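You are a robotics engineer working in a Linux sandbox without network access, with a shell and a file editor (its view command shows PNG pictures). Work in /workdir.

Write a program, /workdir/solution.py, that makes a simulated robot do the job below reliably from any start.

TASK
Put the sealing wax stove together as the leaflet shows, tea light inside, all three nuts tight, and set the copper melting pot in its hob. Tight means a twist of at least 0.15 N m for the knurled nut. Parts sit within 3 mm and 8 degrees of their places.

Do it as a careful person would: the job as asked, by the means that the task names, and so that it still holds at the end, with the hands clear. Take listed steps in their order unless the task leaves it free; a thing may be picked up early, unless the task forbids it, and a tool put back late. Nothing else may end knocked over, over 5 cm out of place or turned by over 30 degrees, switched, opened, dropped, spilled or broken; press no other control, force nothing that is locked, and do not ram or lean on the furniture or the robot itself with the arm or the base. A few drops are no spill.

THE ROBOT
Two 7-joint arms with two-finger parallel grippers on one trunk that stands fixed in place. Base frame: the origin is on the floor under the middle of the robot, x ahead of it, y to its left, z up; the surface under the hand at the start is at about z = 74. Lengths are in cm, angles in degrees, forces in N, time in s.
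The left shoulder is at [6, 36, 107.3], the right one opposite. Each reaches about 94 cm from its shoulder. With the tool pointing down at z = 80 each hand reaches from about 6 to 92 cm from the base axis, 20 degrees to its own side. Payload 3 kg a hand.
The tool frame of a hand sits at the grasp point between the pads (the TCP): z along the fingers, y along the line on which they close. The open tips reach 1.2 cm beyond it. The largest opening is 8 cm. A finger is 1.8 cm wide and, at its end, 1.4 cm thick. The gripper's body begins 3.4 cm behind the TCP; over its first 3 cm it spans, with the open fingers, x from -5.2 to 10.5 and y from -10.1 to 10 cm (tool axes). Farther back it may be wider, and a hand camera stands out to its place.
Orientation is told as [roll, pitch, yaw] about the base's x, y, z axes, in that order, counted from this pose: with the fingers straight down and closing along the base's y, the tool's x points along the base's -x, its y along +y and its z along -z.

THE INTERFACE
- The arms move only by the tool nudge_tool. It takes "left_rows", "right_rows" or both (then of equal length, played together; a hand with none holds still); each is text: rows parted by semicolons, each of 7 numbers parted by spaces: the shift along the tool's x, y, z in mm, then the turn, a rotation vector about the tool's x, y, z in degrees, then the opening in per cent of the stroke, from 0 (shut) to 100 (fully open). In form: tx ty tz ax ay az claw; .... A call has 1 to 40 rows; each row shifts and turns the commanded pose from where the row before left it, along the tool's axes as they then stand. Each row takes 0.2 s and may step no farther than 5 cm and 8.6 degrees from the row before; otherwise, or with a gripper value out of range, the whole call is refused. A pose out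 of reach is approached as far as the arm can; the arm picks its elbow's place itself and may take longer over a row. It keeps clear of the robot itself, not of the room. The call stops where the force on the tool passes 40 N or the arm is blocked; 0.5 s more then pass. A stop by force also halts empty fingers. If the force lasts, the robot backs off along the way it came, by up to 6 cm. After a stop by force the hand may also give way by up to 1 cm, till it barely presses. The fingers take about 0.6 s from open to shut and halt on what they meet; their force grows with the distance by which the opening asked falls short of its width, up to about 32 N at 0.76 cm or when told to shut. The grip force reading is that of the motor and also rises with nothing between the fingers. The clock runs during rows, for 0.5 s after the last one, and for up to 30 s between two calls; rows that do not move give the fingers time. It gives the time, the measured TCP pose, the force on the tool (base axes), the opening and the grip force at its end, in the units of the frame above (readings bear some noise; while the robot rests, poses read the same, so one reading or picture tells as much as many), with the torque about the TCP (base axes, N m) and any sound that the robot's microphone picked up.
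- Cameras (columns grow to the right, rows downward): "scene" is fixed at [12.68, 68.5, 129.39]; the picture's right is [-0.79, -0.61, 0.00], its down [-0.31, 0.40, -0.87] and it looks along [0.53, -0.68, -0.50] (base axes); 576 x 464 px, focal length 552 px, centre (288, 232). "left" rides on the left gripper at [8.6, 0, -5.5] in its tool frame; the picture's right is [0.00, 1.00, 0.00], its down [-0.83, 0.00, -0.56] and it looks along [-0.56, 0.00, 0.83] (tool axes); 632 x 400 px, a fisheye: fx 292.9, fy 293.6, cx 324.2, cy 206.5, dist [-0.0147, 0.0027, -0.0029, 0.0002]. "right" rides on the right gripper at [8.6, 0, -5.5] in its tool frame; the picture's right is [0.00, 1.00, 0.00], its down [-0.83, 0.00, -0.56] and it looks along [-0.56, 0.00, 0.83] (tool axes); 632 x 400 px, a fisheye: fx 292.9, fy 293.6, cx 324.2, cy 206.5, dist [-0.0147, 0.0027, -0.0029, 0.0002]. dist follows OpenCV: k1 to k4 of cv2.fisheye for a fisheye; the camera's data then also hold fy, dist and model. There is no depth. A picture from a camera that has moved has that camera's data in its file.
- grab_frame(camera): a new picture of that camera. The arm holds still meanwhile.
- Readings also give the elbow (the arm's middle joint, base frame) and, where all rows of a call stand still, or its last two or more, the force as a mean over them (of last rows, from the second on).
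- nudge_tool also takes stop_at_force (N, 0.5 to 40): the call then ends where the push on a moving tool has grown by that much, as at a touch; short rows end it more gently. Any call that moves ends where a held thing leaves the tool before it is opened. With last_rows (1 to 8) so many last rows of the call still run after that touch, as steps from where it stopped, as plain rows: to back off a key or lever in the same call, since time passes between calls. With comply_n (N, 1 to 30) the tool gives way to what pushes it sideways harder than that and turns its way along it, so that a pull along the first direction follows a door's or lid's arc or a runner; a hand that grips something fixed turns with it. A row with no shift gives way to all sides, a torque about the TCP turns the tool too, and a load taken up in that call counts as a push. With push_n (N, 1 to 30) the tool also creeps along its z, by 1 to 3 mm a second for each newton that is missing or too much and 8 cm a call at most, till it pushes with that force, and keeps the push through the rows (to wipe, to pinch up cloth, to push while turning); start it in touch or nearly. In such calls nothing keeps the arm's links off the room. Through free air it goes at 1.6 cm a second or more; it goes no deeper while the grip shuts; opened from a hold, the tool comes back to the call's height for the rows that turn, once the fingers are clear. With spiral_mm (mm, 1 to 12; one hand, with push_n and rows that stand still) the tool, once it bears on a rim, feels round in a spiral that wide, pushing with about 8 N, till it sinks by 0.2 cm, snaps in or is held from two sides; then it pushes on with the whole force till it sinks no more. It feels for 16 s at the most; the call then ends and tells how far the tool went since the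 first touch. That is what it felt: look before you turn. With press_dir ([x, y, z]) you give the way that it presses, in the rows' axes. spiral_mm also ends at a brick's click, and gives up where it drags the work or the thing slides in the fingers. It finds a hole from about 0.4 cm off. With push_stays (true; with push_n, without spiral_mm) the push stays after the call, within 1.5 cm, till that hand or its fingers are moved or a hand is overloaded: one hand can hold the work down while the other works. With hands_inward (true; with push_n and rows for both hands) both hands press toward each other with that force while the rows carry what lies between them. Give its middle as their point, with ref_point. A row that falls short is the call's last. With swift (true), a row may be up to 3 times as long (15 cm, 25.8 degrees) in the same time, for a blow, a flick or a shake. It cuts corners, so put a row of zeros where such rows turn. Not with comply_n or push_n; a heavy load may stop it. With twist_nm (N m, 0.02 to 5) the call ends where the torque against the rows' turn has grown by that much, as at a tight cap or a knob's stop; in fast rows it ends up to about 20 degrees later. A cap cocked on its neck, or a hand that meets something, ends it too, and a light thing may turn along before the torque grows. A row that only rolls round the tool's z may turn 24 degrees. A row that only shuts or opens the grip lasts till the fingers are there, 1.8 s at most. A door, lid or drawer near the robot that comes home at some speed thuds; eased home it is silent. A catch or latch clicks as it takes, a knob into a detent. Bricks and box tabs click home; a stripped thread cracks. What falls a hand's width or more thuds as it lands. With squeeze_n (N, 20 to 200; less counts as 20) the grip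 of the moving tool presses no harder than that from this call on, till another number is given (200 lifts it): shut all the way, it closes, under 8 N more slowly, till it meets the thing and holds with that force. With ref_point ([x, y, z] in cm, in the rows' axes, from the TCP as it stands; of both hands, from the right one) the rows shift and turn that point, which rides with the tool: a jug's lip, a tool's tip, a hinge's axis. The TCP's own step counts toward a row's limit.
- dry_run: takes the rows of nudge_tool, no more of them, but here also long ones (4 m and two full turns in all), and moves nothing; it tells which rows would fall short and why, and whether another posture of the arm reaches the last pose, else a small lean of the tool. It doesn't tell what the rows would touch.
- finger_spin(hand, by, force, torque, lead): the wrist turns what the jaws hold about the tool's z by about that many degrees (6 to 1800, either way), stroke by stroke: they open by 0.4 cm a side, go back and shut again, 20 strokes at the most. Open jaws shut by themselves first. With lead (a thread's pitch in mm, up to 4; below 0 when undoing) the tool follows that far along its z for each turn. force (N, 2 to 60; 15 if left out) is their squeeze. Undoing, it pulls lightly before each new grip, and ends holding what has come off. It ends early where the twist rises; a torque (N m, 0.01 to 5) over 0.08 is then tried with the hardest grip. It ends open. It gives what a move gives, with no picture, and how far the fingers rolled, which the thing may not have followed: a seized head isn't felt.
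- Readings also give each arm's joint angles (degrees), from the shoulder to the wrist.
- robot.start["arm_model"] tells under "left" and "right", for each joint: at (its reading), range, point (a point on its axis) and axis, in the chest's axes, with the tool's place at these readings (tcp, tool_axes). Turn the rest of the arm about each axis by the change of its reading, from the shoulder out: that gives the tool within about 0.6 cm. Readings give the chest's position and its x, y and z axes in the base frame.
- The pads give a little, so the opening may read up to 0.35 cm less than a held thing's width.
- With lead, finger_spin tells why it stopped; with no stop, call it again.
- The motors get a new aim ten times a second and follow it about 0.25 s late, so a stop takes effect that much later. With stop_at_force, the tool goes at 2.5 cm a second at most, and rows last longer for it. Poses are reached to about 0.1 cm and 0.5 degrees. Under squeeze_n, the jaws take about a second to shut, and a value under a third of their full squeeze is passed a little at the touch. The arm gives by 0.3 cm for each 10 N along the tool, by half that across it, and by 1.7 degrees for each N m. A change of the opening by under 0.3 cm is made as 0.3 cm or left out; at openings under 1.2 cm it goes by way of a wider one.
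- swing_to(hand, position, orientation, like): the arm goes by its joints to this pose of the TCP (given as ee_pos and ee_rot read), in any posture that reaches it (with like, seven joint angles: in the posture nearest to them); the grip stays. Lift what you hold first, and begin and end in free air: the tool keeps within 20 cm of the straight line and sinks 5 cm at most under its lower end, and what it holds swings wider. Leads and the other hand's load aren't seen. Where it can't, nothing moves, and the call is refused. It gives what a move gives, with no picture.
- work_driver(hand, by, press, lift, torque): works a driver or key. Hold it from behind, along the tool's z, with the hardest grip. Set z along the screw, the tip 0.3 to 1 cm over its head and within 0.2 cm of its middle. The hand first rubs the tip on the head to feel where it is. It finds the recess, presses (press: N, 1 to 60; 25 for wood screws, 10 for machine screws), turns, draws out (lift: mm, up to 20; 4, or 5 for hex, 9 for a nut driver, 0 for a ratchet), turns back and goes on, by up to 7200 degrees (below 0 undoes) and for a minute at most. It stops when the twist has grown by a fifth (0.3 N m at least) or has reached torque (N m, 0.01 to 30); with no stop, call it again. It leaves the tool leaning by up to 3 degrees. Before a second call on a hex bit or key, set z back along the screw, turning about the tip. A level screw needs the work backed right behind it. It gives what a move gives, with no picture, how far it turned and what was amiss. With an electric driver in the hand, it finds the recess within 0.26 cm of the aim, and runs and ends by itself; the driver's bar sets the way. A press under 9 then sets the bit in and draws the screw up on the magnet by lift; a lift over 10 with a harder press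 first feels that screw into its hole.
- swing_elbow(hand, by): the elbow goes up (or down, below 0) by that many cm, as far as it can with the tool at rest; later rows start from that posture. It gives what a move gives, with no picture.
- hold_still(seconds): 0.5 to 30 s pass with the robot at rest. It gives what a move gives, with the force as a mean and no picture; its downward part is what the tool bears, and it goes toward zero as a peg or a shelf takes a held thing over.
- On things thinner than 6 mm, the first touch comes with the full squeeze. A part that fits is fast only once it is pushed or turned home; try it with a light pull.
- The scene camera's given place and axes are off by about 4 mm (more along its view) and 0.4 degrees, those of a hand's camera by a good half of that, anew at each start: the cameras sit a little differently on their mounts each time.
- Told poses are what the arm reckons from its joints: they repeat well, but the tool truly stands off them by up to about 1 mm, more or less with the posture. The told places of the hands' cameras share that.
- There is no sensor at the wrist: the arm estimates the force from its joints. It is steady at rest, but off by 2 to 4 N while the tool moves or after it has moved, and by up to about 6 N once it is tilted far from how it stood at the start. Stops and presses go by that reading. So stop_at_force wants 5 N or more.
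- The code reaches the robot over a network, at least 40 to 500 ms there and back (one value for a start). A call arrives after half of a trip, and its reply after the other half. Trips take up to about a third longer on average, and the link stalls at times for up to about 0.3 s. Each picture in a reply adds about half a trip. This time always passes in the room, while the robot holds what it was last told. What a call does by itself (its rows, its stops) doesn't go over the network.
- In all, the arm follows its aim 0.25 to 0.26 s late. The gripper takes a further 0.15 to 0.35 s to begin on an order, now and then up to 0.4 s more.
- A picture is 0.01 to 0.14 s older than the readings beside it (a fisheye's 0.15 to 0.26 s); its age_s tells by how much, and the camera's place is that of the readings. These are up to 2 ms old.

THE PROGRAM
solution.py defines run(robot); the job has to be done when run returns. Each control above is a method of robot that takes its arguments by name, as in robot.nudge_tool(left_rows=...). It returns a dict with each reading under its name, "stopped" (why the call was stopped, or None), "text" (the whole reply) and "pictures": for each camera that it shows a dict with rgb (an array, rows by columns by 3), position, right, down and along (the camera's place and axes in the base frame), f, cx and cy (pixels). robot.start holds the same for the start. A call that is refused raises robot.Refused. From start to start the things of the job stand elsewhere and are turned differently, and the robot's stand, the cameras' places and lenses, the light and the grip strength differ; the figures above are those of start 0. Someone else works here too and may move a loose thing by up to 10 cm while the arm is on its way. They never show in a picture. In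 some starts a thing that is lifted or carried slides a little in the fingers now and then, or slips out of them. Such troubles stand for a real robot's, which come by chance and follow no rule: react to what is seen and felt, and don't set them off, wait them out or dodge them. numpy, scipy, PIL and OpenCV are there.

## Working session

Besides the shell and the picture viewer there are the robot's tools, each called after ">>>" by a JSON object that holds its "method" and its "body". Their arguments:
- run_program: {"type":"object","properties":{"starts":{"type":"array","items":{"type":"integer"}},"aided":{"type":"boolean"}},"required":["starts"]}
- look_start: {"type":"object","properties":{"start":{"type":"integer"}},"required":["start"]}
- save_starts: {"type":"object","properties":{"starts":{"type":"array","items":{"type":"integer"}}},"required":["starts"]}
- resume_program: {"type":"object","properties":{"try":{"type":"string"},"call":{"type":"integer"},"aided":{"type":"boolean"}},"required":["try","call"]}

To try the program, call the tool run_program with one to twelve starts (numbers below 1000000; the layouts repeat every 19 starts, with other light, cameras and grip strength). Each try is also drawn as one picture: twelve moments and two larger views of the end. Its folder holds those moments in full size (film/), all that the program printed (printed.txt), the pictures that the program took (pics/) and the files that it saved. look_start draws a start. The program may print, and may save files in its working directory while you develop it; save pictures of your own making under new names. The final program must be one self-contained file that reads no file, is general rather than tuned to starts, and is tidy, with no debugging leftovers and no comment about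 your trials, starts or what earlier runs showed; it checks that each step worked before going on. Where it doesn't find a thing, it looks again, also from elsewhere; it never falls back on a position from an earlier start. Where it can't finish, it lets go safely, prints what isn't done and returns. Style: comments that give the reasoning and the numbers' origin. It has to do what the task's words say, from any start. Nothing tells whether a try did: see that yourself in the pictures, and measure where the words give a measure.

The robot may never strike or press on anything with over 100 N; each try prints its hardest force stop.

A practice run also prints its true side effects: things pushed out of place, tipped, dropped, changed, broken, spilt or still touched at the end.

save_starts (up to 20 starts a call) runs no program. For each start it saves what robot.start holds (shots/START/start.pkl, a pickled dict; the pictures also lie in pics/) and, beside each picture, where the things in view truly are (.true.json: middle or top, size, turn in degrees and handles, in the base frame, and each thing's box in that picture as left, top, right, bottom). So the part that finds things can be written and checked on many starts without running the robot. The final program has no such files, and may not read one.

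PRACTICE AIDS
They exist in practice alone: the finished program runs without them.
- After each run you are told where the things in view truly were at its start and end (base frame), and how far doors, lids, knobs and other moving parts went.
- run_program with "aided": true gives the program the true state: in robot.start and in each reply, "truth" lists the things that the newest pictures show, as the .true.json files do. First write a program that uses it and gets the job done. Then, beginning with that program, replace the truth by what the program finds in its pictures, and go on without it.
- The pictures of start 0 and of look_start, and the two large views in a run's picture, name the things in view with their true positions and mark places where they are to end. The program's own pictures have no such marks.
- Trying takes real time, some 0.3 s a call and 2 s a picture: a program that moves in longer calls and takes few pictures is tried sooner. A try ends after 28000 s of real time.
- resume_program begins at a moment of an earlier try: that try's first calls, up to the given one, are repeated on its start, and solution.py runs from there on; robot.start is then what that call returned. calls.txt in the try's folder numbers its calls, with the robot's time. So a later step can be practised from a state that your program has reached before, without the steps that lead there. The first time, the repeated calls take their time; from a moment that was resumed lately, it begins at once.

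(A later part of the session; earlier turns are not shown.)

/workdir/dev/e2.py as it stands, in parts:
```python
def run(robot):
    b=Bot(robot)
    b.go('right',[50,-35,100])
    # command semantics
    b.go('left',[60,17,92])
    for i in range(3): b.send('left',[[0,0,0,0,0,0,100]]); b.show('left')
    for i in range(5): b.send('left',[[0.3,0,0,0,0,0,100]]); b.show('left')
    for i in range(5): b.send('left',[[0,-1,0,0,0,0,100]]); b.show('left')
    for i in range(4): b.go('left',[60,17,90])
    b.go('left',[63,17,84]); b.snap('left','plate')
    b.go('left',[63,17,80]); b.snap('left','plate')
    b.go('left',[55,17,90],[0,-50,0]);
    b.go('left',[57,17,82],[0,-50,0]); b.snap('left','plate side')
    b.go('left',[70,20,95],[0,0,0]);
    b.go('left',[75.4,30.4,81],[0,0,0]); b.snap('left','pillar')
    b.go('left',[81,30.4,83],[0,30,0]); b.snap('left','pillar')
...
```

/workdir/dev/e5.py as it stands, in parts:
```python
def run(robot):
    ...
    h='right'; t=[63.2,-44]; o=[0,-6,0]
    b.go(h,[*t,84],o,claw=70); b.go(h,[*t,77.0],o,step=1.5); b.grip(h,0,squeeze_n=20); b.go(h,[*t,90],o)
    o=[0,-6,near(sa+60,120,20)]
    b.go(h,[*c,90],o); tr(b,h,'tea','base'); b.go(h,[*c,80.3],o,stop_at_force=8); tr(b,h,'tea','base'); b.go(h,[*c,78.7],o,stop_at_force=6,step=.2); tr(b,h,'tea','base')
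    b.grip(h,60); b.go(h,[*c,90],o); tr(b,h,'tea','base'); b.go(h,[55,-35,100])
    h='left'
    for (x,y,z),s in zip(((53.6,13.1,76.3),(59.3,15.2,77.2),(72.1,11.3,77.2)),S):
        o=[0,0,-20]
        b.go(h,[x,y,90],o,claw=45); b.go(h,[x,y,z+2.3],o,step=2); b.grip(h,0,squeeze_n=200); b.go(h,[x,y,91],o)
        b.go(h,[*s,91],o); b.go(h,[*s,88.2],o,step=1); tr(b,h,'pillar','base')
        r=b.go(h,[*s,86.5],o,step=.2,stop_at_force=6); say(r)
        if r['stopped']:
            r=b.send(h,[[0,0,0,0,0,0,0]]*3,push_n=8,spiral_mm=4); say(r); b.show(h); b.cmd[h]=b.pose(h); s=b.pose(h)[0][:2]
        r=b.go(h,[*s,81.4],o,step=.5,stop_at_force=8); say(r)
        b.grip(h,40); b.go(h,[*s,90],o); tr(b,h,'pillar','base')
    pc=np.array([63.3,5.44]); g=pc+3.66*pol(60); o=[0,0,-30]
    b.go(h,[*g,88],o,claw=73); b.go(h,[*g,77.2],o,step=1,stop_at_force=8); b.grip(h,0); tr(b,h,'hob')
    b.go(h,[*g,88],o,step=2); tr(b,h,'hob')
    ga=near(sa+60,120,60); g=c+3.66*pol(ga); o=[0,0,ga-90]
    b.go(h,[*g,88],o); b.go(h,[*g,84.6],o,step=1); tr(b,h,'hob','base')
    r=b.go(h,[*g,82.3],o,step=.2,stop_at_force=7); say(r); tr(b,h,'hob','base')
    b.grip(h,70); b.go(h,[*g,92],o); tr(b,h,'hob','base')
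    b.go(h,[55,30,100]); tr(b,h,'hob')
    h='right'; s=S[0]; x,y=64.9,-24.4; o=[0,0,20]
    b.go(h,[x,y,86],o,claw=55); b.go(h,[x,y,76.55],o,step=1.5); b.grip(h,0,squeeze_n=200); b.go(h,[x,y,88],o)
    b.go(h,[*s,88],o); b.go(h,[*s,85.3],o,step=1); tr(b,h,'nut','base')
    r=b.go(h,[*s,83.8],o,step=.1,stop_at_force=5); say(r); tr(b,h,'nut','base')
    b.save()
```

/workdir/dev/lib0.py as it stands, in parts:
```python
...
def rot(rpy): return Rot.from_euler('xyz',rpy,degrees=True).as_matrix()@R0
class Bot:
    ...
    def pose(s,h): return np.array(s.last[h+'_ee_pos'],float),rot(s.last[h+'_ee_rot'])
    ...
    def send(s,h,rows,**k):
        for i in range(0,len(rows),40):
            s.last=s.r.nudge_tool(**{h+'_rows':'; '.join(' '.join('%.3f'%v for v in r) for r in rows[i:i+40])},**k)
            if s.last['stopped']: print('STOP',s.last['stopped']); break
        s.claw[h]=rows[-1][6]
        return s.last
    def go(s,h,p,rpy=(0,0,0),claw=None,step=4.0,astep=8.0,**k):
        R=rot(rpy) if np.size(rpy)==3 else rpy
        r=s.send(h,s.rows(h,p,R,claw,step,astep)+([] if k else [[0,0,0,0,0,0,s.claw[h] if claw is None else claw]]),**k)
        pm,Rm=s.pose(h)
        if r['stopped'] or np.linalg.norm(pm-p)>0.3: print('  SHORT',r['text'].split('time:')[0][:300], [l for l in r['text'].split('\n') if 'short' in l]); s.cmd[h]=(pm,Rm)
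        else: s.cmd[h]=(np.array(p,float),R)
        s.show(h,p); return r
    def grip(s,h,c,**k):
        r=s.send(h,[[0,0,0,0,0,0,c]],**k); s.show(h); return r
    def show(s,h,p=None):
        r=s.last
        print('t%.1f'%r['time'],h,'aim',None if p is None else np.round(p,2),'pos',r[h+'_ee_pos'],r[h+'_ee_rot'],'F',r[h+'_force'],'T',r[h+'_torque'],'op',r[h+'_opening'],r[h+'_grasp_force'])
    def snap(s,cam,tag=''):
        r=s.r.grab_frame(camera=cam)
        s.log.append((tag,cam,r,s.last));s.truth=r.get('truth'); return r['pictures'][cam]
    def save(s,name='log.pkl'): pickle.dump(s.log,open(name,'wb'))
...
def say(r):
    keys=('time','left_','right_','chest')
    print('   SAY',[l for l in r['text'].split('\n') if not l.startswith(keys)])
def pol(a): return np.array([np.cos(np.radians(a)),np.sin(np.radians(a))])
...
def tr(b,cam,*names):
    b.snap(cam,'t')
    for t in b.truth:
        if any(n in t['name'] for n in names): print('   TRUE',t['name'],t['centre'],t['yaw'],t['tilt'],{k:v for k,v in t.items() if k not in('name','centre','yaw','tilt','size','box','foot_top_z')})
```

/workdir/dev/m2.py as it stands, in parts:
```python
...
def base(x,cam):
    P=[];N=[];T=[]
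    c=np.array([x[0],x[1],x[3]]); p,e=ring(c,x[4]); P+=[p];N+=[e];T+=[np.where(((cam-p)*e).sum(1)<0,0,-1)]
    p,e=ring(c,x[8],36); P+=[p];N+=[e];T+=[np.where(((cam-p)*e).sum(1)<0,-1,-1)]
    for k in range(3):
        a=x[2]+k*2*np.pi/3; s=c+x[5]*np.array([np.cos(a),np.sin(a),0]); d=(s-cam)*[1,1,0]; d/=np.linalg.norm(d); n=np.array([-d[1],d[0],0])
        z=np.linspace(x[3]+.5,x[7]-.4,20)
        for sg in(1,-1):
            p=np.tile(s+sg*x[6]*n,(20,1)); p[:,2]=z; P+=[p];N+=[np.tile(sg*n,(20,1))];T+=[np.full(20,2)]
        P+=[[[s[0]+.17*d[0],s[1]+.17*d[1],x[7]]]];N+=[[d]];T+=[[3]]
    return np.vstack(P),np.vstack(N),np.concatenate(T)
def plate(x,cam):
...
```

```bash
cd /workdir; sed -e 's/T \[.*\] op/op/; s/"[a-z]* joints allow[^"]*",*//; s/the commanded pose.*//' runs/007_start3/printed.txt | grep -v "stove base \[64.9, -9.7, 79.0\] 78.0 0"| cut -c1-170 | head -85 | grep -v "SAY \[\]"
```

```text
t2.4 left aim [ 55  30 100] pos [55.0, 30.08, 99.93] [0.0, 0.0, 0.1] F [-0.6, 0.6, 0.8] op 8.0 0.0
t4.6 right aim [ 63.2 -44.   84. ] pos [63.18, -43.99, 84.01] [0.0, -5.9, -0.2] F [-1.3, -0.6, -0.6] op 5.6 0.1
t6.4 right aim [ 63.2 -44.   77. ] pos [63.14, -44.05, 77.05] [0.0, -5.8, -0.2] F [2.0, -1.4, 0.6] op 5.6 0.1
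t8.0 right aim None pos [63.14, -44.05, 77.06] [0.0, -5.9, -0.2] F [2.1, -1.2, 0.7] op 3.67 17.4
t9.6 right aim [ 63.2 -44.   90. ] pos [63.16, -44.02, 90.01] [0.0, -5.8, -0.2] F [-1.1, -0.4, -0.5] op 3.67 18.2
t12.3 right aim [64.9  -9.66 90.  ] pos [64.92, -9.66, 90.08] [0.1, -6.1, -12.2] F [0.7, -0.5, 0.3] op 3.67 17.6
   TRUE tea light [64.9, -9.6, 88.7] -102.0 0 {}
t17.0 right aim [64.9  -9.66 80.3 ] pos [64.91, -9.71, 80.34] [0.0, -6.1, -12.1] F [-0.7, -1.8, -1.5] op 3.67 17.4
   TRUE tea light [65.0, -9.6, 79.0] -102.0 0 {}
t19.4 right aim [64.9  -9.66 78.7 ] pos [64.89, -9.72, 78.74] [0.0, -6.1, -12.1] F [1.6, -0.9, -2.9] op 3.67 17.7
   TRUE tea light [64.9, -9.7, 77.4] -102.0 0 {}
t20.8 right aim None pos [64.9, -9.72, 78.74] [0.0, -6.1, -12.1] F [1.8, -0.8, -3.4] op 4.77 0.2
t22.2 right aim [64.9  -9.66 90.  ] pos [64.9, -9.67, 90.07] [0.1, -6.1, -12.1] F [-1.0, -1.6, -1.9] op 4.77 0.0
   TRUE tea light [64.9, -9.7, 77.4] -102.0 0 {}
t24.7 right aim [ 55 -35 100] pos [54.93, -35.05, 100.01] [0.1, -0.1, -0.3] F [1.3, 0.0, -1.7] op 4.77 0.1
t26.6 left aim [53.6 13.1 90. ] pos [53.62, 13.07, 89.97] [0.0, 0.1, -20.0] F [0.4, 0.9, 2.5] op 3.63 0.0
t28.6 left aim [53.6 13.1 78.6] pos [53.6, 13.08, 78.63] [0.0, 0.1, -19.9] F [0.1, 1.3, 1.7] op 3.63 0.1
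t29.8 left aim None pos [53.6, 13.08, 78.64] [0.0, 0.0, -19.9] F [0.3, 1.3, 1.8] op 1.29 25.8
t31.4 left aim [53.6 13.1 91. ] pos [53.56, 13.08, 91.03] [0.0, 0.1, -19.9] F [-0.1, 0.6, 0.8] op 1.27 26.0
t33.4 left aim [60.4 -8.7 91. ] pos [60.42, -8.71, 91.03] [0.0, 0.0, -19.9] F [0.2, 0.9, 1.3] op 1.27 26.3
t34.8 left aim [60.4 -8.7 88.2] pos [60.44, -8.71, 88.23] [0.0, 0.0, -19.9] F [1.7, 1.0, 0.7] op 1.27 26.3
   TRUE brass pillar [72.1, 11.3, 77.2] -115.0 0 {}
   TRUE brass pillar [59.3, 15.2, 77.2] -16.0 0 {}
   TRUE brass pillar [60.4, -8.7, 85.9] 176.0 0 {}
t37.4 left aim [60.4 -8.7 86.5] pos [60.5, -8.73, 86.49] [0.0, 0.0, -19.9] F [1.0, 1.4, 2.5] op 1.27 26.2
  SHORT  []
t40.2 left aim [60.4 -8.7 81.4] pos [60.46, -8.82, 81.75] [-0.1, -0.1, -19.9] F [0.2, 0.7, 7.0] op 1.25 25.2
t41.8 left aim None pos [60.46, -8.81, 81.74] [0.0, 0.0, -19.9] F [1.2, 0.5, 2.0] op 3.15 0.1
t43.2 left aim [60.4 -8.7 90. ] pos [60.4, -8.59, 89.73] [0.0, 0.0, -19.9] F [-0.1, -0.8, 2.0] op 3.15 0.1
   TRUE brass pillar [72.1, 11.3, 77.2] -115.0 0 {}
   TRUE brass pillar [59.3, 15.2, 77.2] -16.0 0 {}
   TRUE brass pillar [60.4, -8.7, 79.4] 179.0 0 {}
t45.5 left aim [59.3 15.2 90. ] pos [59.3, 15.29, 89.72] [0.0, 0.0, -19.9] F [1.7, -0.7, 2.5] op 3.55 0.0
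t47.5 left aim [59.3 15.2 79.5] pos [59.31, 15.27, 79.24] [0.0, 0.1, -19.9] F [1.2, 0.8, 2.1] op 3.55 0.1
t49.2 left aim None pos [59.31, 15.28, 79.23] [0.0, 0.0, -19.9] F [1.2, 0.8, 2.3] op 1.35 26.1
STOP stopped in row 3 (left hand): the held thing left the tool; 
  SHORT  []
t50.4 left aim [59.3 15.2 91. ] pos [59.29, 15.3, 90.08] [0.0, 0.0, -19.9] F [0.6, 0.1, 2.6] op 0.0 20.8
t52.8 left aim [ 66.32 -14.03  91.  ] pos [66.34, -14.13, 90.93] [0.1, 0.1, -19.9] F [0.8, 0.4, 0.5] op 0.0 20.1
t54.2 left aim [ 66.32 -14.03  88.2 ] pos [66.34, -14.05, 88.19] [0.0, 0.1, -19.9] F [-0.5, 0.3, 2.7] op 0.0 20.6
   TRUE brass pillar [72.1, 11.3, 77.2] -115.0 0 {}
   TRUE brass pillar [59.6, 15.1, 77.2] -4.0 0 {}
   TRUE brass pillar [60.4, -8.7, 79.4] 179.0 0 {}
t56.8 left aim [ 66.32 -14.03  86.5 ] pos [66.37, -14.05, 86.4] [0.0, 0.1, -19.9] F [0.6, -0.4, 1.8] op 0.0 20.0
STOP stopped in row 6 (left hand): the force on the tool changed by as much as was asked; 
  SHORT  []
t58.7 left aim [ 66.32 -14.03  81.4 ] pos [66.36, -14.05, 84.42] [0.0, 0.1, -19.9] F [0.3, 0.7, 3.0] op 0.0 20.5
   SAY [ "stopped in row 6 (left hand): the force on the tool changed by as much as was asked; 
t59.9 left aim None pos [66.36, -14.04, 84.41] [0.0, 0.1, -19.9] F [0.1, 0.8, 2.9] op 3.19 0.0
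t61.1 left aim [ 66.32 -14.03  90.  ] pos [66.26, -14.06, 90.0] [0.0, 0.1, -19.9] F [0.5, 0.5, 1.8] op 3.19 0.1
   TRUE brass pillar [72.1, 11.3, 77.2] -115.0 0 {}
   TRUE brass pillar [59.6, 15.1, 77.2] -4.0 0 {}
   TRUE brass pillar [60.4, -8.7, 79.4] 179.0 0 {}
t63.6 left aim [72.1 11.3 90. ] pos [72.08, 11.26, 90.0] [-0.1, -0.1, -20.0] F [1.8, -1.1, 1.7] op 3.59 0.0
t65.6 left aim [72.1 11.3 79.5] pos [72.08, 11.22, 79.51] [-0.1, 0.0, -20.0] F [1.7, 0.7, 1.4] op 3.59 0.0
t66.8 left aim None pos [72.08, 11.21, 79.53] [-0.1, 0.0, -20.0] F [1.6, 0.3, 1.8] op 1.31 25.9
t68.3 left aim [72.1 11.3 91. ] pos [72.07, 11.21, 91.03] [-0.1, 0.0, -20.0] F [0.7, 0.2, 1.9] op 1.33 25.6
t70.2 left aim [67.98 -6.24 91.  ] pos [67.96, -6.4, 91.03] [-0.1, 0.0, -20.1] F [1.3, -0.3, -0.2] op 1.33 26.3
t71.6 left aim [67.98 -6.24 88.2 ] pos [67.97, -6.34, 88.18] [-0.1, 0.0, -20.0] F [2.2, 1.2, 2.1] op 1.33 26.0
   TRUE brass pillar [67.9, -6.3, 85.9] -115.0 1 {}
   TRUE brass pillar [59.6, 15.1, 77.2] -4.0 0 {}
   TRUE brass pillar [60.4, -8.7, 79.4] 179.0 0 {}
t74.2 left aim [67.98 -6.24 86.5 ] pos [67.94, -6.29, 86.42] [-0.1, 0.0, -20.0] F [1.6, -1.4, 2.7] op 1.33 26.6
  SHORT  []
t77.0 left aim [67.98 -6.24 81.4 ] pos [68.01, -6.33, 81.7] [-0.1, -0.1, -20.1] F [-0.1, 0.9, 4.8] op 1.33 25.5
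t78.2 left aim None pos [67.98, -6.33, 81.44] [-0.1, -0.1, -20.0] F [1.3, 0.7, 2.4] op 3.23 0.1
t79.6 left aim [67.98 -6.24 90.  ] pos [67.92, -6.17, 89.74] [-0.1, -0.1, -20.0] F [1.2, -0.3, 2.1] op 3.23 0.0
   TRUE brass pillar [68.0, -6.2, 79.4] -116.0 0 {}
   TRUE brass pillar [59.6, 15.1, 77.2] -4.0 0 {}
   TRUE brass pillar [60.4, -8.7, 79.4] 180.0 0 {}
t81.5 left aim [65.13  8.61 88.  ] pos [65.03, 8.61, 87.75] [0.2, -0.1, -30.1] F [1.4, -0.9, 2.7] op 5.83 0.1
t86.5 left aim [65.13  8.61 77.2 ] pos [65.08, 8.64, 76.98] [0.2, -0.1, -30.1] F [-0.3, 0.8, 3.1] op 5.83 0.1
t88.2 left aim None pos [65.07, 8.66, 76.96] [0.2, 0.1, -30.1] F [-0.3, 0.8, 2.9] op 4.35 26.0
   TRUE hob plate [63.3, 5.5, 76.5] -91.0 0 {}
t90.3 left aim [65.13  8.61 88.  ] pos [65.03, 8.62, 87.78] [0.3, 0.0, -30.1] F [1.7, 1.4, 0.3] op 4.35 26.4
   TRUE hob plate [63.2, 5.5, 87.3] -91.0 0 {}
t92.5 left aim [63.77 -6.18 88.  ] pos [63.69, -6.19, 87.75] [0.2, 0.0, 17.6] F [1.2, -0.1, 0.2] op 4.35 25.8
t94.1 left aim [63.77 -6.18 84.6 ] pos [63.76, -6.2, 84.36] [0.2, 0.0, 18.1] F [1.2, 0.1, 0.8] op 4.35 25.4
   TRUE hob plate [64.9, -9.6, 83.9] -42.0 0 {}
STOP stopped in row 12 (left hand): the force on the tool changed by as much as was asked; 
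```

View /workdir/runs/007_start3/film.png

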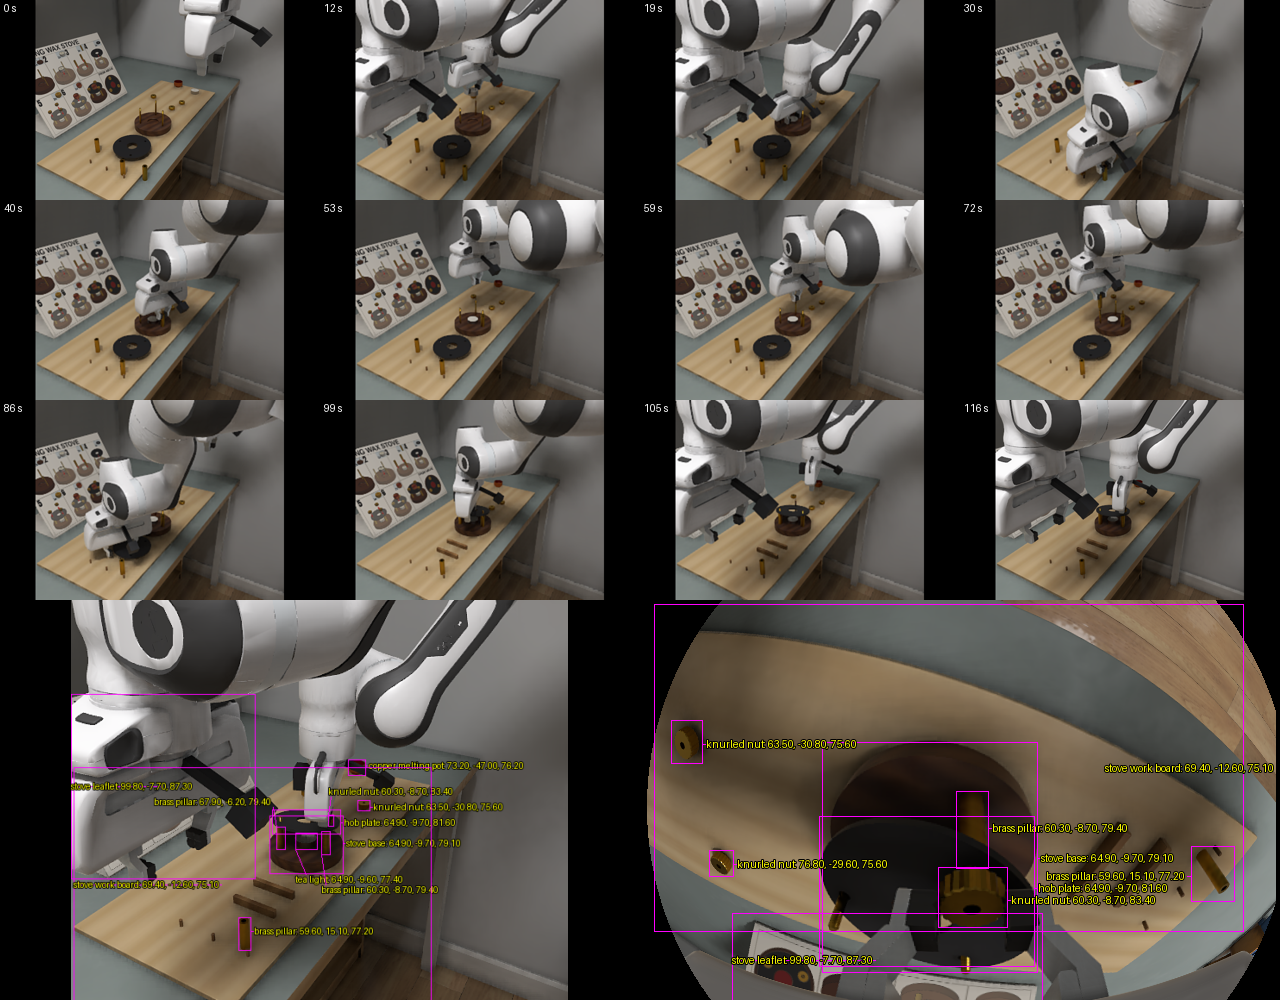

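```bash
cd /workdir; python3 - <<'E'
s=open('dev/lib0.py').read()
s=s.replace("if r['stopped'] or np.linalg.norm(pm-p)>0.3:","if r['stopped'] or np.linalg.norm(pm-p)>0.8:")
open('dev/lib0.py','w').write(s)
s=open('dev/e5.py').read()
s=s.replace("""        b.go(h,[x,y,90],o,claw=45); b.go(h,[x,y,z+2.3],o,step=2); b.grip(h,0,squeeze_n=200); b.go(h,[x,y,91],o)
""","""        for k in range(3):
            b.go(h,[x,y,90],o,claw=45); b.go(h,[x,y,z+2.3],o,step=2); b.grip(h,0,squeeze_n=200)
            for dz in (3.5,5,8): 
                r=b.go(h,[x,y,z+dz],o); tr(b,h,'pillar')
            b.go(h,[x,y,91],o)
            if b.last[h+'_opening']>1: break
""")
s=s.replace("81.4]","81.65]").replace("x,y=64.9,-24.4; o=[0,0,20]","x,y=63.5,-30.8; o=[0,0,70]")
s=s.replace("b.go(h,[*s,88],o); b.go(h,[*s,85.3]","o=[0,0,20]; b.go(h,[*s,88],o); b.go(h,[*s,85.4]")
s=s.replace("    b.save()","""    for i in range(3):
        r=b.last=robot.finger_spin(hand=h,by=720,lead=1.0,torque=0.2); say(r); b.show(h); tr(b,h,'nut','base')
    b.save()""")
open('dev/e5.py','w').write(s)
E
cat dev/lib0.py dev/e5.py > solution.py; cat > dev/pp.sh <<'E'
#!/bin/bash
sed -e 's/"[a-z]* joints allow[^"]*",*//; s/the commanded pose.*//' "$1/printed.txt" | grep -v -E "SAY \[ *\]|SHORT" | cut -c1-${2:-200}
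E
chmod +x dev/pp.sh
```

```text
(no output)
```

>>> {"method": "run_program", "body": {"starts": [3], "aided": true}}

```text
start 3: the program ran to its end; ended at 282 s after 100 calls; force stops 0; side effects: none; picture: runs/008_start3/film.png
truly, at the start (base frame, cm): stove base middle [64.9, -9.7, 79.0], turned 78.0 degrees; tea light middle [63.2, -44.0, 75.7], turned -90.0 degrees; brass pillar middle [72.1, 11.3, 77.2], turned -115.0 degrees; brass pillar middle [59.3, 15.2, 77.2], turned -16.0 degrees; brass pillar middle [53.6, 13.1, 76.3], turned 172.0 degrees; hob plate middle [63.3, 5.4, 76.5], turned -90.0 degrees; copper melting pot middle [73.2, -47.0, 76.2], turned 96.0 degrees; knurled nut middle [64.9, -24.4, 75.6], turned -136.0 degrees; knurled nut middle [63.5, -30.8, 75.6], turned 17.0 degrees; knurled nut middle [76.8, -29.6, 75.6], turned -164.0 degrees; stove work board middle [69.4, -12.6, 75.1], turned -90.0 degrees
truly, at the end (base frame, cm): stove base middle [64.6, -9.6, 79.0], turned 77.0 degrees; tea light middle [64.6, -9.6, 77.4], turned -103.0 degrees; brass pillar middle [67.7, -6.2, 79.4], turned -116.0 degrees; brass pillar middle [65.9, -14.0, 79.4], turned -17.0 degrees; brass pillar middle [60.1, -8.6, 79.4], turned 171.0 degrees; hob plate middle [64.6, -9.6, 81.9], turned -43.0 degrees; copper melting pot middle [73.3, -47.0, 76.2], turned 96.0 degrees; knurled nut middle [65.0, -24.4, 75.6], turned -136.0 degrees; knurled nut middle [60.1, -8.6, 82.8], turned -27.0 degrees; knurled nut middle [76.8, -29.6, 75.6], turned -164.0 degrees; stove work board middle [69.5, -12.6, 75.1], turned -90.0 degrees; stove leaflet middle [99.8, -7.7, 87.3], turned -89.0 degrees
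] T [0.09, 0.2, 0.08] op 2.39 25.8
t121.2 right aim [ 63.5 -30.8  88. ] pos [63.43, -30.9, 88.04] [0.1, 0.0, 69.7] F [0.9, -2.6, -1.3] T [0.26, 0.04, -0.1] op 2.39 26.4
t123.5 right aim [60.4 -8.7 88. ] pos [60.29, -8.76, 87.96] [0.0, -0.2, 20.3] F [0.6, -1.6, -2.2] T [0.1, 0.18, -0.22] op 2.39 25.8
t124.9 right aim [60.4 -8.7 85.4] pos [60.4, -8.76, 85.44] [0.0, -0.3, 19.9] F [0.3, -0.6, 0.7] T [0.32, -0.02, -0.07] op 2.39 25.8
   TRUE stove base [64.9, -9.7, 79.0] 78.0 0 {}
   TRUE knurled nut [64.9, -24.4, 75.6] -136.0 0 {}
   TRUE knurled nut [60.4, -8.7, 84.5] -33.0 0 {}
   TRUE knurled nut [76.8, -29.6, 75.6] -164.0 0 {}
STOP stopped in row 13 (right hand): the force on the tool changed by as much as was asked; the commanded pose now lies on the row's line, as far along as the tool got
  SHORT  []
t128.2 right aim [60.4 -8.7 83.8] pos [60.41, -8.76, 84.35] [0.0, -0.2, 19.9] F [1.4, -1.5, -2.6] T [0.19, 0.12, 0.08] op 2.39 26.3
   SAY ["right joints allow a turn about the tool's z of: [150.0, -250.0]", "stopped in row 13 (right hand): the force on the tool changed by as much as was asked; the commanded pose now lies on the row's line, as far along as the tool got"]
   TRUE stove base [64.9, -9.7, 79.0] 78.0 0 {}
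   TRUE knurled nut [64.9, -24.4, 75.6] -136.0 0 {}
   TRUE knurled nut [60.4, -8.7, 83.4] -33.0 0 {}
   TRUE knurled nut [76.8, -29.6, 75.6] -164.0 0 {}
   SAY ['fingers rolled: 720.0', 'strokes: 6']
t178.8 right aim None pos [60.27, -8.65, 84.17] [-0.2, 0.4, 19.2] F [0.2, -1.3, -0.8] T [0.16, 0.05, -0.15] op 3.82 0.0
   TRUE stove base [64.7, -9.6, 79.0] 77.0 0 {}
   TRUE knurled nut [65.0, -24.4, 75.6] -136.0 0 {}
   TRUE knurled nut [60.2, -8.6, 83.2] -32.0 0 {}
   TRUE knurled nut [76.8, -29.6, 75.6] -164.0 0 {}
   SAY ['fingers rolled: 720.0', 'strokes: 6']
t230.0 right aim None pos [60.2, -8.59, 83.89] [-0.4, 0.5, 18.8] F [-1.0, -1.4, -0.5] T [0.19, -0.04, -0.01] op 3.78 0.2
   TRUE stove base [64.6, -9.6, 79.0] 77.0 0 {}
   TRUE knurled nut [65.0, -24.4, 75.6] -136.0 0 {}
   TRUE knurled nut [60.2, -8.6, 83.0] -27.0 0 {}
   TRUE knurled nut [76.8, -29.6, 75.6] -164.0 0 {}
   SAY ['fingers rolled: 720.0', 'strokes: 6']
t281.4 right aim None pos [60.07, -8.61, 83.72] [-1.4, 0.4, 18.4] F [-1.3, -0.3, 0.1] T [0.28, -0.12, -0.09] op 3.78 0.0
   TRUE stove base [64.6, -9.6, 79.0] 77.0 0 {}
   TRUE knurled nut [65.0, -24.4, 75.6] -136.0 0 {}
   TRUE knurled nut [60.1, -8.6, 82.8] -27.0 0 {}
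   TRUE knurled nut [76.8, -29.6, 75.6] -164.0 0 {}
```

```bash
cd /workdir; dev/pp.sh runs/008_start3 130 | sed -e 's/T \[.*\] op/op/' | grep -v "stove base" | sed -n '/59.3 15.2 90/,/66.32 -14.03  91/p'; tail -12 runs/008_start3/calls.txt; cat > dev/e6.py <<'E'
def run(robot):
    b=Bot(robot); h='right'
    print(robot.start.keys())
    for i in range(2):
        r=b.last=robot.finger_spin(hand=h,by=720,lead=1.0,torque=0.25); say(r); print(r.keys()); b.show(h); tr(b,h,'nut','base','hob')
E
cat dev/lib0.py dev/e6.py > solution.py
```

```text
t48.0 left aim [59.3 15.2 90. ] pos [59.35, 15.17, 90.04] [0.0, 0.0, -19.9] F [1.0, -0.8, 1.2] op 3.59 0.1
t50.0 left aim [59.3 15.2 79.5] pos [59.32, 15.18, 79.56] [0.0, 0.0, -19.9] F [0.2, 2.1, 1.2] op 3.59 0.0
t51.7 left aim None pos [59.33, 15.17, 79.55] [0.0, 0.0, -19.9] F [0.3, 2.0, 1.2] op 1.33 25.8
t52.7 left aim [59.3 15.2 80.7] pos [59.35, 15.19, 80.68] [0.0, 0.0, -19.9] F [0.7, -0.1, 1.5] op 1.33 25.
   TRUE brass pillar [72.1, 11.3, 77.2] -115.0 0 {}
   TRUE brass pillar [59.3, 15.2, 78.3] -16.0 1 {}
   TRUE brass pillar [60.4, -8.7, 79.4] 172.0 0 {}
t53.8 left aim [59.3 15.2 82.2] pos [59.38, 15.16, 82.29] [0.0, 0.0, -19.9] F [0.2, -0.4, 1.7] op 1.33 25.3
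   TRUE brass pillar [72.1, 11.3, 77.2] -115.0 0 {}
   TRUE brass pillar [59.3, 15.2, 79.9] -16.0 1 {}
   TRUE brass pillar [60.4, -8.7, 79.4] 172.0 0 {}
t55.0 left aim [59.3 15.2 85.2] pos [59.32, 15.18, 85.27] [0.0, 0.0, -19.9] F [1.8, 0.6, -0.3] op 1.33 26.2
   TRUE brass pillar [72.1, 11.3, 77.2] -115.0 0 {}
   TRUE brass pillar [59.3, 15.2, 82.9] -16.0 1 {}
   TRUE brass pillar [60.4, -8.7, 79.4] 172.0 0 {}
t56.4 left aim [59.3 15.2 91. ] pos [59.29, 15.16, 91.0] [0.0, 0.0, -19.9] F [-0.5, 0.3, 1.2] op 1.33 25.9
t59.0 left aim [ 66.32 -14.03  91.  ] pos [66.38, -14.05, 91.02] [0.0, 0.0, -19.9] F [0.9, -0.2, 2.0] op 1.33
89 121.2 s nudge_tool
90 123.5 s nudge_tool
91 124.9 s nudge_tool
92 125.0 s grab_frame
93 128.2 s nudge_tool
94 128.3 s grab_frame
95 178.8 s finger_spin
96 178.9 s grab_frame
97 230.0 s finger_spin
98 230.1 s grab_frame
99 281.4 s finger_spin
100 281.5 s grab_frame
```

>>> {"method": "resume_program", "body": {"try": "008_start3", "call": 99, "aided": true}}

```text
start 3: the program ran to its end; ended at 330 s after 4 calls; force stops 0; side effects: none; picture: runs/009_start3/film.png
truly, at the start (base frame, cm): stove base middle [64.9, -9.7, 79.0], turned 78.0 degrees; tea light middle [63.2, -44.0, 75.7], turned -90.0 degrees; brass pillar middle [72.1, 11.3, 77.2], turned -115.0 degrees; brass pillar middle [59.3, 15.2, 77.2], turned -16.0 degrees; brass pillar middle [53.6, 13.1, 76.3], turned 172.0 degrees; hob plate middle [63.3, 5.4, 76.5], turned -90.0 degrees; copper melting pot middle [73.2, -47.0, 76.2], turned 96.0 degrees; knurled nut middle [64.9, -24.4, 75.6], turned -136.0 degrees; knurled nut middle [63.5, -30.8, 75.6], turned 17.0 degrees; knurled nut middle [76.8, -29.6, 75.6], turned -164.0 degrees; stove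 work board middle [69.4, -12.6, 75.1], turned -90.0 degrees
truly, at the end (base frame, cm): stove base middle [54.1, -5.9, 78.8], turned -105.0 degrees; tea light middle [54.3, -6.0, 77.1], turned 72.0 degrees; brass pillar middle [50.8, -9.2, 78.6], turned 61.0 degrees; brass pillar middle [52.9, -1.5, 79.0], turned 160.0 degrees; brass pillar middle [58.4, -7.2, 79.8], turned -12.0 degrees; hob plate middle [53.6, -6.0, 81.6], turned 134.0 degrees; copper melting pot middle [73.3, -47.0, 76.2], turned 96.0 degrees; knurled nut middle [65.0, -24.4, 75.6], turned -136.0 degrees; knurled nut middle [57.9, -7.2, 83.1], turned 126.0 degrees; knurled nut middle [76.8, -29.6, 75.6], turned -164.0 degrees; stove work board middle [69.5, -12.6, 75.1], turned -90.0 degrees; stove leaflet middle [99.8, -7.7, 87.3], turned -89.0 degrees
dict_keys(['stopped', 'text', 'time', 'left_ee_pos', 'left_ee_rot', 'left_force', 'left_mean force', 'left_torque', 'left_opening', 'left_grasp_force', 'left_joint angles', 'left_elbow', 'right_ee_pos', 'right_ee_rot', 'right_force', 'right_mean force', 'right_torque', 'right_opening', 'right_grasp_force', 'right_joint angles', 'right_elbow', 'chest position', 'chest axes', 'fingers rolled', 'strokes', 'truth', 'pictures', 'arm_model'])
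   SAY ['fingers rolled: 292.0', 'strokes: 4', 'stopped: the twist at the wrist rose to the torque asked for']
dict_keys(['stopped', 'text', 'time', 'left_ee_pos', 'left_ee_rot', 'left_force', 'left_mean force', 'left_torque', 'left_opening', 'left_grasp_force', 'left_joint angles', 'left_elbow', 'right_ee_pos', 'right_ee_rot', 'right_force', 'right_mean force', 'right_torque', 'right_opening', 'right_grasp_force', 'right_joint angles', 'right_elbow', 'chest position', 'chest axes', 'fingers rolled', 'strokes', 'truth', 'pictures'])
t312.3 right aim None pos [59.93, -8.85, 83.72] [-0.3, -1.0, -42.1] F [0.3, -0.4, 0.3] T [0.28, 0.09, -0.13] op 3.78 0.0
   TRUE stove base [55.1, -7.2, 78.9] -106.0 3 {}
   TRUE hob plate [55.0, -7.2, 81.7] 134.0 3 {}
   TRUE knurled nut [65.0, -24.4, 75.6] -136.0 0 {}
   TRUE knurled nut [59.4, -8.4, 82.8] 126.0 3 {}
   TRUE knurled nut [76.8, -29.6, 75.6] -164.0 0 {}
   SAY ['fingers rolled: 31.0', 'strokes: 1', 'stopped: the grip shut on nothing']
dict_keys(['stopped', 'text', 'time', 'left_ee_pos', 'left_ee_rot', 'left_force', 'left_mean force', 'left_torque', 'left_opening', 'left_grasp_force', 'left_joint angles', 'left_elbow', 'right_ee_pos', 'right_ee_rot', 'right_force', 'right_mean force', 'right_torque', 'right_opening', 'right_grasp_force', 'right_joint angles', 'right_elbow', 'chest position', 'chest axes', 'fingers rolled', 'strokes', 'truth', 'pictures'])
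t330.3 right aim None pos [59.85, -8.88, 83.65] [-0.9, -1.0, -17.4] F [0.1, -1.5, -0.6] T [0.31, 0.11, 0.07] op 0.0 20.5
   TRUE stove base [54.1, -5.9, 78.8] -105.0 9 {}
   TRUE hob plate [53.6, -6.0, 81.6] 134.0 8 {}
   TRUE knurled nut [65.0, -24.4, 75.6] -136.0 0 {}
   TRUE knurled nut [57.9, -7.2, 83.1] 126.0 9 {}
   TRUE knurled nut [76.8, -29.6, 75.6] -164.0 0 {}
```

```bash
cd /workdir; cat > dev/e6.py <<'E'
def st(b,h,tag):
    r=b.last; b.snap(h); T={t['name']:t for t in b.truth if t['centre'][2]>78}
    print(tag,r[h+'_ee_pos'],r[h+'_ee_rot'],'F',r[h+'_force'],'T',r[h+'_torque'],r[h+'_opening'],[(n[-4:],T[n]['centre'],T[n]['yaw']) for n in ('stove base','knurled nut') if n in T],r['stopped'] and r['stopped'][:90])
def run(robot):
    b=Bot(robot); h='right'; b.claw[h]=48
    b.go(h,[60.1,-8.6,83.7],[0,0,60]); st(b,h,'open')
    b.grip(h,0); st(b,h,'shut')
    b.send(h,[[0]*7]*5,push_n=18); st(b,h,'push'); say(b.last)
    for i in range(16):
        b.send(h,[[0,0,0,0,0,2,0]]*5,push_n=18); st(b,h,'turn')
        if b.last[h+'_torque'][2]>0.7: break
    b.grip(h,48); st(b,h,'open')
E
cat dev/lib0.py dev/e6.py > solution.py
```

```text
(no output)
```

>>> {"method": "resume_program", "body": {"try": "008_start3", "call": 99, "aided": true}}

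```text
start 3: the program ran to its end; ended at 317 s after 40 calls; force stops 0; side effects: stove hob is still touched; picture: runs/010_start3/film.png
truly, at the start (base frame, cm): stove base middle [64.9, -9.7, 79.0], turned 78.0 degrees; tea light middle [63.2, -44.0, 75.7], turned -90.0 degrees; brass pillar middle [72.1, 11.3, 77.2], turned -115.0 degrees; brass pillar middle [59.3, 15.2, 77.2], turned -16.0 degrees; brass pillar middle [53.6, 13.1, 76.3], turned 172.0 degrees; hob plate middle [63.3, 5.4, 76.5], turned -90.0 degrees; copper melting pot middle [73.2, -47.0, 76.2], turned 96.0 degrees; knurled nut middle [64.9, -24.4, 75.6], turned -136.0 degrees; knurled nut middle [63.5, -30.8, 75.6], turned 17.0 degrees; knurled nut middle [76.8, -29.6, 75.6], turned -164.0 degrees; stove work board middle [69.4, -12.6, 75.1], turned -90.0 degrees
truly, at the end (base frame, cm): stove base middle [62.9, -12.1, 79.0], turned 35.0 degrees; tea light middle [63.0, -12.0, 77.4], turned -146.0 degrees; brass pillar middle [67.5, -11.6, 79.4], turned -159.0 degrees; brass pillar middle [60.9, -16.2, 79.4], turned -59.0 degrees; brass pillar middle [60.3, -8.3, 79.4], turned 129.0 degrees; hob plate middle [62.9, -12.1, 81.9], turned -86.0 degrees; knurled nut middle [60.3, -8.3, 82.8], turned -114.0 degrees; knurled nut middle [76.9, -29.6, 75.6], turned -164.0 degrees; stove work board middle [69.5, -12.6, 75.1], turned -90.0 degrees; stove leaflet middle [99.8, -7.7, 87.3], turned -89.0 degrees
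5] [0.0, -0.4, 20.8] F [-1.5, -1.4, 18.0] T [0.29, -0.03, 0.27] 2.38 [('base', [64.6, -9.7, 79.0], 76.0), (' nut', [60.1, -8.6, 82.8], -54.0)] None
turn [60.36, -8.57, 83.5] [0.1, -0.5, 10.5] F [0.3, -1.9, 16.2] T [0.13, 0.05, 0.17] 2.38 [('base', [64.5, -9.9, 79.0], 73.0), (' nut', [60.1, -8.6, 82.8], -62.0)] None
turn [60.38, -8.62, 83.49] [0.2, -0.4, 0.5] F [1.0, -1.0, 17.8] T [0.05, 0.05, 0.15] 2.39 [('base', [64.3, -10.4, 79.0], 67.0), (' nut', [60.1, -8.6, 82.8], -69.0)] None
turn [60.43, -8.67, 83.5] [0.1, -0.2, -9.6] F [-2.4, -4.4, 19.2] T [0.11, 0.06, 0.19] 2.41 [('base', [64.1, -10.7, 79.1], 63.0), (' nut', [60.0, -8.6, 82.8], -74.0)] None
turn [60.45, -8.78, 83.53] [0.3, -0.4, -19.9] F [3.6, -7.6, 17.8] T [0.37, 0.32, 0.03] 2.41 [('base', [63.9, -10.9, 79.1], 59.0), (' nut', [60.0, -8.5, 82.8], -78.0)] None
turn [60.48, -8.83, 83.53] [0.1, -0.3, -29.7] F [0.4, -6.2, 18.2] T [0.04, 0.08, -0.03] 2.39 [('base', [63.8, -11.1, 79.1], 57.0), (' nut', [59.9, -8.5, 82.8], -80.0)] None
turn [60.34, -8.66, 83.46] [0.7, 0.0, -39.4] F [-2.5, -6.1, 17.8] T [0.45, -0.01, 0.45] 2.38 [('base', [63.8, -11.0, 79.2], 56.0), (' nut', [60.0, -8.3, 82.8], -82.0)] None
turn [60.25, -8.56, 83.47] [0.4, 0.0, -49.4] F [-4.2, -4.7, 19.0] T [0.2, 0.01, 0.27] 2.41 [('base', [63.8, -11.0, 79.2], 56.0), (' nut', [60.0, -8.2, 82.8], -88.0)] None
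turn [60.13, -8.52, 83.43] [0.6, 0.1, -59.3] F [-6.0, -2.7, 19.5] T [0.24, -0.05, 0.29] 2.43 [('base', [63.8, -11.0, 79.2], 55.0), (' nut', [60.0, -8.2, 82.8], -92.0)] None
turn [60.03, -8.45, 83.46] [0.7, 0.2, -69.6] F [-10.8, -3.8, 21.4] T [0.17, -0.13, 0.17] 2.41 [('base', [63.8, -11.0, 79.1], 55.0), (' nut', [60.0, -8.3, 82.8], -92.0)] None
turn [60.15, -8.52, 83.3] [0.1, 0.0, -79.4] F [-4.5, -3.5, 16.8] T [0.14, 0.23, 0.19] 2.39 [('base', [63.7, -11.1, 79.0], 52.0), (' nut', [60.1, -8.3, 82.8], -95.0)] None
turn [60.23, -8.54, 83.29] [0.1, 0.0, -89.3] F [-1.8, -4.9, 18.0] T [0.28, 0.41, 0.28] 2.38 [('base', [63.4, -11.6, 79.0], 44.0), (' nut', [60.2, -8.3, 82.8], -104.0)] None
turn [60.24, -8.54, 83.29] [0.1, 0.0, -99.2] F [-3.0, -3.5, 19.4] T [0.15, 0.23, 0.31] 2.38 [('base', [62.9, -12.1, 79.0], 35.0), (' nut', [60.3, -8.3, 82.8], -114.0)] None
t316.7 right aim None pos [60.24, -8.55, 83.29] [0.1, 0.0, -99.3] F [1.1, -1.1, 1.3] T [0.28, 0.11, 0.02] op 3.88 0.2
open [60.24, -8.55, 83.29] [0.1, 0.0, -99.3] F [1.1, -1.1, 1.3] T [0.28, 0.11, 0.02] 3.88 [('base', [62.9, -12.1, 79.0], 35.0), (' nut', [60.3, -8.3, 82.8], -114.0)] None
```

```bash
cd /workdir; dev/pp.sh runs/010_start3 250 | grep -v "^t[0-9]"
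```

```text
open [60.04, -8.63, 83.64] [0.2, -0.2, 60.1] F [0.6, -1.2, 0.9] T [0.32, -0.03, -0.24] 3.78 [('base', [64.6, -9.6, 79.0], 77.0), (' nut', [60.1, -8.6, 82.8], -27.0)] None
shut [60.11, -8.62, 83.66] [0.2, -0.2, 60.1] F [0.5, -1.8, 0.5] T [0.29, -0.07, -0.31] 2.41 [('base', [64.6, -9.6, 79.0], 77.0), (' nut', [60.1, -8.6, 82.8], -27.0)] None
push [60.12, -8.56, 83.5] [0.0, -0.4, 60.0] F [-5.0, -3.2, 18.3] T [0.17, -0.01, -0.3] 2.41 [('base', [64.6, -9.6, 79.0], 77.0), (' nut', [60.1, -8.6, 82.8], -27.0)] None
turn [60.14, -8.55, 83.49] [-0.1, -0.5, 50.3] F [-4.7, -3.3, 16.3] T [0.23, 0.18, 0.13] 2.41 [('base', [64.6, -9.6, 79.0], 77.0), (' nut', [60.1, -8.6, 82.8], -36.0)] None
turn [60.22, -8.52, 83.49] [0.0, -0.4, 40.1] F [-3.7, -3.7, 18.8] T [0.26, 0.06, 0.07] 2.39 [('base', [64.6, -9.6, 79.0], 77.0), (' nut', [60.1, -8.6, 82.8], -42.0)] None
turn [60.3, -8.49, 83.5] [-0.1, -0.3, 30.4] F [-2.2, -0.8, 16.7] T [0.12, -0.16, 0.15] 2.38 [('base', [64.6, -9.6, 79.0], 77.0), (' nut', [60.1, -8.6, 82.8], -46.0)] None
turn [60.31, -8.52, 83.5] [0.0, -0.4, 20.8] F [-1.5, -1.4, 18.0] T [0.29, -0.03, 0.27] 2.38 [('base', [64.6, -9.7, 79.0], 76.0), (' nut', [60.1, -8.6, 82.8], -54.0)] None
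turn [60.36, -8.57, 83.5] [0.1, -0.5, 10.5] F [0.3, -1.9, 16.2] T [0.13, 0.05, 0.17] 2.38 [('base', [64.5, -9.9, 79.0], 73.0), (' nut', [60.1, -8.6, 82.8], -62.0)] None
turn [60.38, -8.62, 83.49] [0.2, -0.4, 0.5] F [1.0, -1.0, 17.8] T [0.05, 0.05, 0.15] 2.39 [('base', [64.3, -10.4, 79.0], 67.0), (' nut', [60.1, -8.6, 82.8], -69.0)] None
turn [60.43, -8.67, 83.5] [0.1, -0.2, -9.6] F [-2.4, -4.4, 19.2] T [0.11, 0.06, 0.19] 2.41 [('base', [64.1, -10.7, 79.1], 63.0), (' nut', [60.0, -8.6, 82.8], -74.0)] None
turn [60.45, -8.78, 83.53] [0.3, -0.4, -19.9] F [3.6, -7.6, 17.8] T [0.37, 0.32, 0.03] 2.41 [('base', [63.9, -10.9, 79.1], 59.0), (' nut', [60.0, -8.5, 82.8], -78.0)] None
turn [60.48, -8.83, 83.53] [0.1, -0.3, -29.7] F [0.4, -6.2, 18.2] T [0.04, 0.08, -0.03] 2.39 [('base', [63.8, -11.1, 79.1], 57.0), (' nut', [59.9, -8.5, 82.8], -80.0)] None
turn [60.34, -8.66, 83.46] [0.7, 0.0, -39.4] F [-2.5, -6.1, 17.8] T [0.45, -0.01, 0.45] 2.38 [('base', [63.8, -11.0, 79.2], 56.0), (' nut', [60.0, -8.3, 82.8], -82.0)] None
turn [60.25, -8.56, 83.47] [0.4, 0.0, -49.4] F [-4.2, -4.7, 19.0] T [0.2, 0.01, 0.27] 2.41 [('base', [63.8, -11.0, 79.2], 56.0), (' nut', [60.0, -8.2, 82.8], -88.0)] None
turn [60.13, -8.52, 83.43] [0.6, 0.1, -59.3] F [-6.0, -2.7, 19.5] T [0.24, -0.05, 0.29] 2.43 [('base', [63.8, -11.0, 79.2], 55.0), (' nut', [60.0, -8.2, 82.8], -92.0)] None
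turn [60.03, -8.45, 83.46] [0.7, 0.2, -69.6] F [-10.8, -3.8, 21.4] T [0.17, -0.13, 0.17] 2.41 [('base', [63.8, -11.0, 79.1], 55.0), (' nut', [60.0, -8.3, 82.8], -92.0)] None
turn [60.15, -8.52, 83.3] [0.1, 0.0, -79.4] F [-4.5, -3.5, 16.8] T [0.14, 0.23, 0.19] 2.39 [('base', [63.7, -11.1, 79.0], 52.0), (' nut', [60.1, -8.3, 82.8], -95.0)] None
turn [60.23, -8.54, 83.29] [0.1, 0.0, -89.3] F [-1.8, -4.9, 18.0] T [0.28, 0.41, 0.28] 2.38 [('base', [63.4, -11.6, 79.0], 44.0), (' nut', [60.2, -8.3, 82.8], -104.0)] None
turn [60.24, -8.54, 83.29] [0.1, 0.0, -99.2] F [-3.0, -3.5, 19.4] T [0.15, 0.23, 0.31] 2.38 [('base', [62.9, -12.1, 79.0], 35.0), (' nut', [60.3, -8.3, 82.8], -114.0)] None
open [60.24, -8.55, 83.29] [0.1, 0.0, -99.3] F [1.1, -1.1, 1.3] T [0.28, 0.11, 0.02] 3.88 [('base', [62.9, -12.1, 79.0], 35.0), (' nut', [60.3, -8.3, 82.8], -114.0)] None
```

```bash
cd /workdir; cat > dev/e6.py <<'E'
def st(b,h,tag):
    r=b.last; b.snap(h); T={t['name']:t for t in b.truth if t['centre'][2]>78}
    print(tag,r[h+'_ee_pos'],r[h+'_ee_rot'],'F',r[h+'_force'],'T',r[h+'_torque'],r[h+'_opening'],'LF',r['left_force'],r['left_torque'][2],[(n[-4:],T[n]['centre'],T[n]['yaw']) for n in ('stove base','knurled nut') if n in T],r['stopped'] and r['stopped'][:90],r.get('sound',''))
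def run(robot):
    b=Bot(robot); h='right'; b.claw[h]=48
    b.go(h,[60.1,-8.6,83.7],[0,0,35]); st(b,h,'open')
    P=np.array([64.6,-9.6])+5.2*pol(15); o=[0,-40,-130]; R=rot(o)
    tcp=np.array([*P,82.1])-1.2*R[:,2]+0.9*R[:,0]*-1
    b.go('left',[70,10,100],[0,0,-130],claw=0); b.go('left',tcp+[2,4,6],o); b.go('left',tcp+[0,0,1.5],o)
    r=b.go('left',tcp-[0,0,1],o,step=.2,stop_at_force=6)
    d=R.T@[0,0,-1]
    r=b.send('left',[[0]*7]*3,push_n=12,press_dir=d.round(3).tolist(),push_stays=True); say(r); b.show('left')
    for sg in (1,-1):
        r=robot.dry_run(right_rows='; '.join(['0 0 0 0 0 %d 48'%(sg*10)]*12)); print(r['text'])
    b.go(h,[60.1,-8.6,83.7],[0,0,65]); st(b,h,'open')
    b.grip(h,0); st(b,h,'shut')
    for k in range(2):
      for i in range(8):
        b.send(h,[[0,0,0,0,0,4,0]]*2); st(b,h,'turn')
      b.grip(h,48); st(b,h,'open')
      b.send(h,[[0,0,0,0,0,-16,48]]*4); st(b,h,'back')
      b.grip(h,0); st(b,h,'shut')
    for k in range(2):
      b.send(h,[[0,0,0,0,0,8,0]]*8,twist_nm=.25); st(b,h,'fast')
      b.grip(h,48); st(b,h,'open')
      b.cmd[h]=b.pose(h); b.go(h,[60.1,-8.6,83.7],[0,0,65]); b.grip(h,0); st(b,h,'shut')
    b.grip(h,48);b.cmd[h]=b.pose(h); b.go(h,[60.1,-8.6,83.7],[0,0,35]);
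    r=b.last=robot.finger_spin(hand=h,by=60,lead=1.0,torque=0.3); say(r); st(b,h,'spin')
E
cat dev/lib0.py dev/e6.py > solution.py
```

```text
(no output)
```

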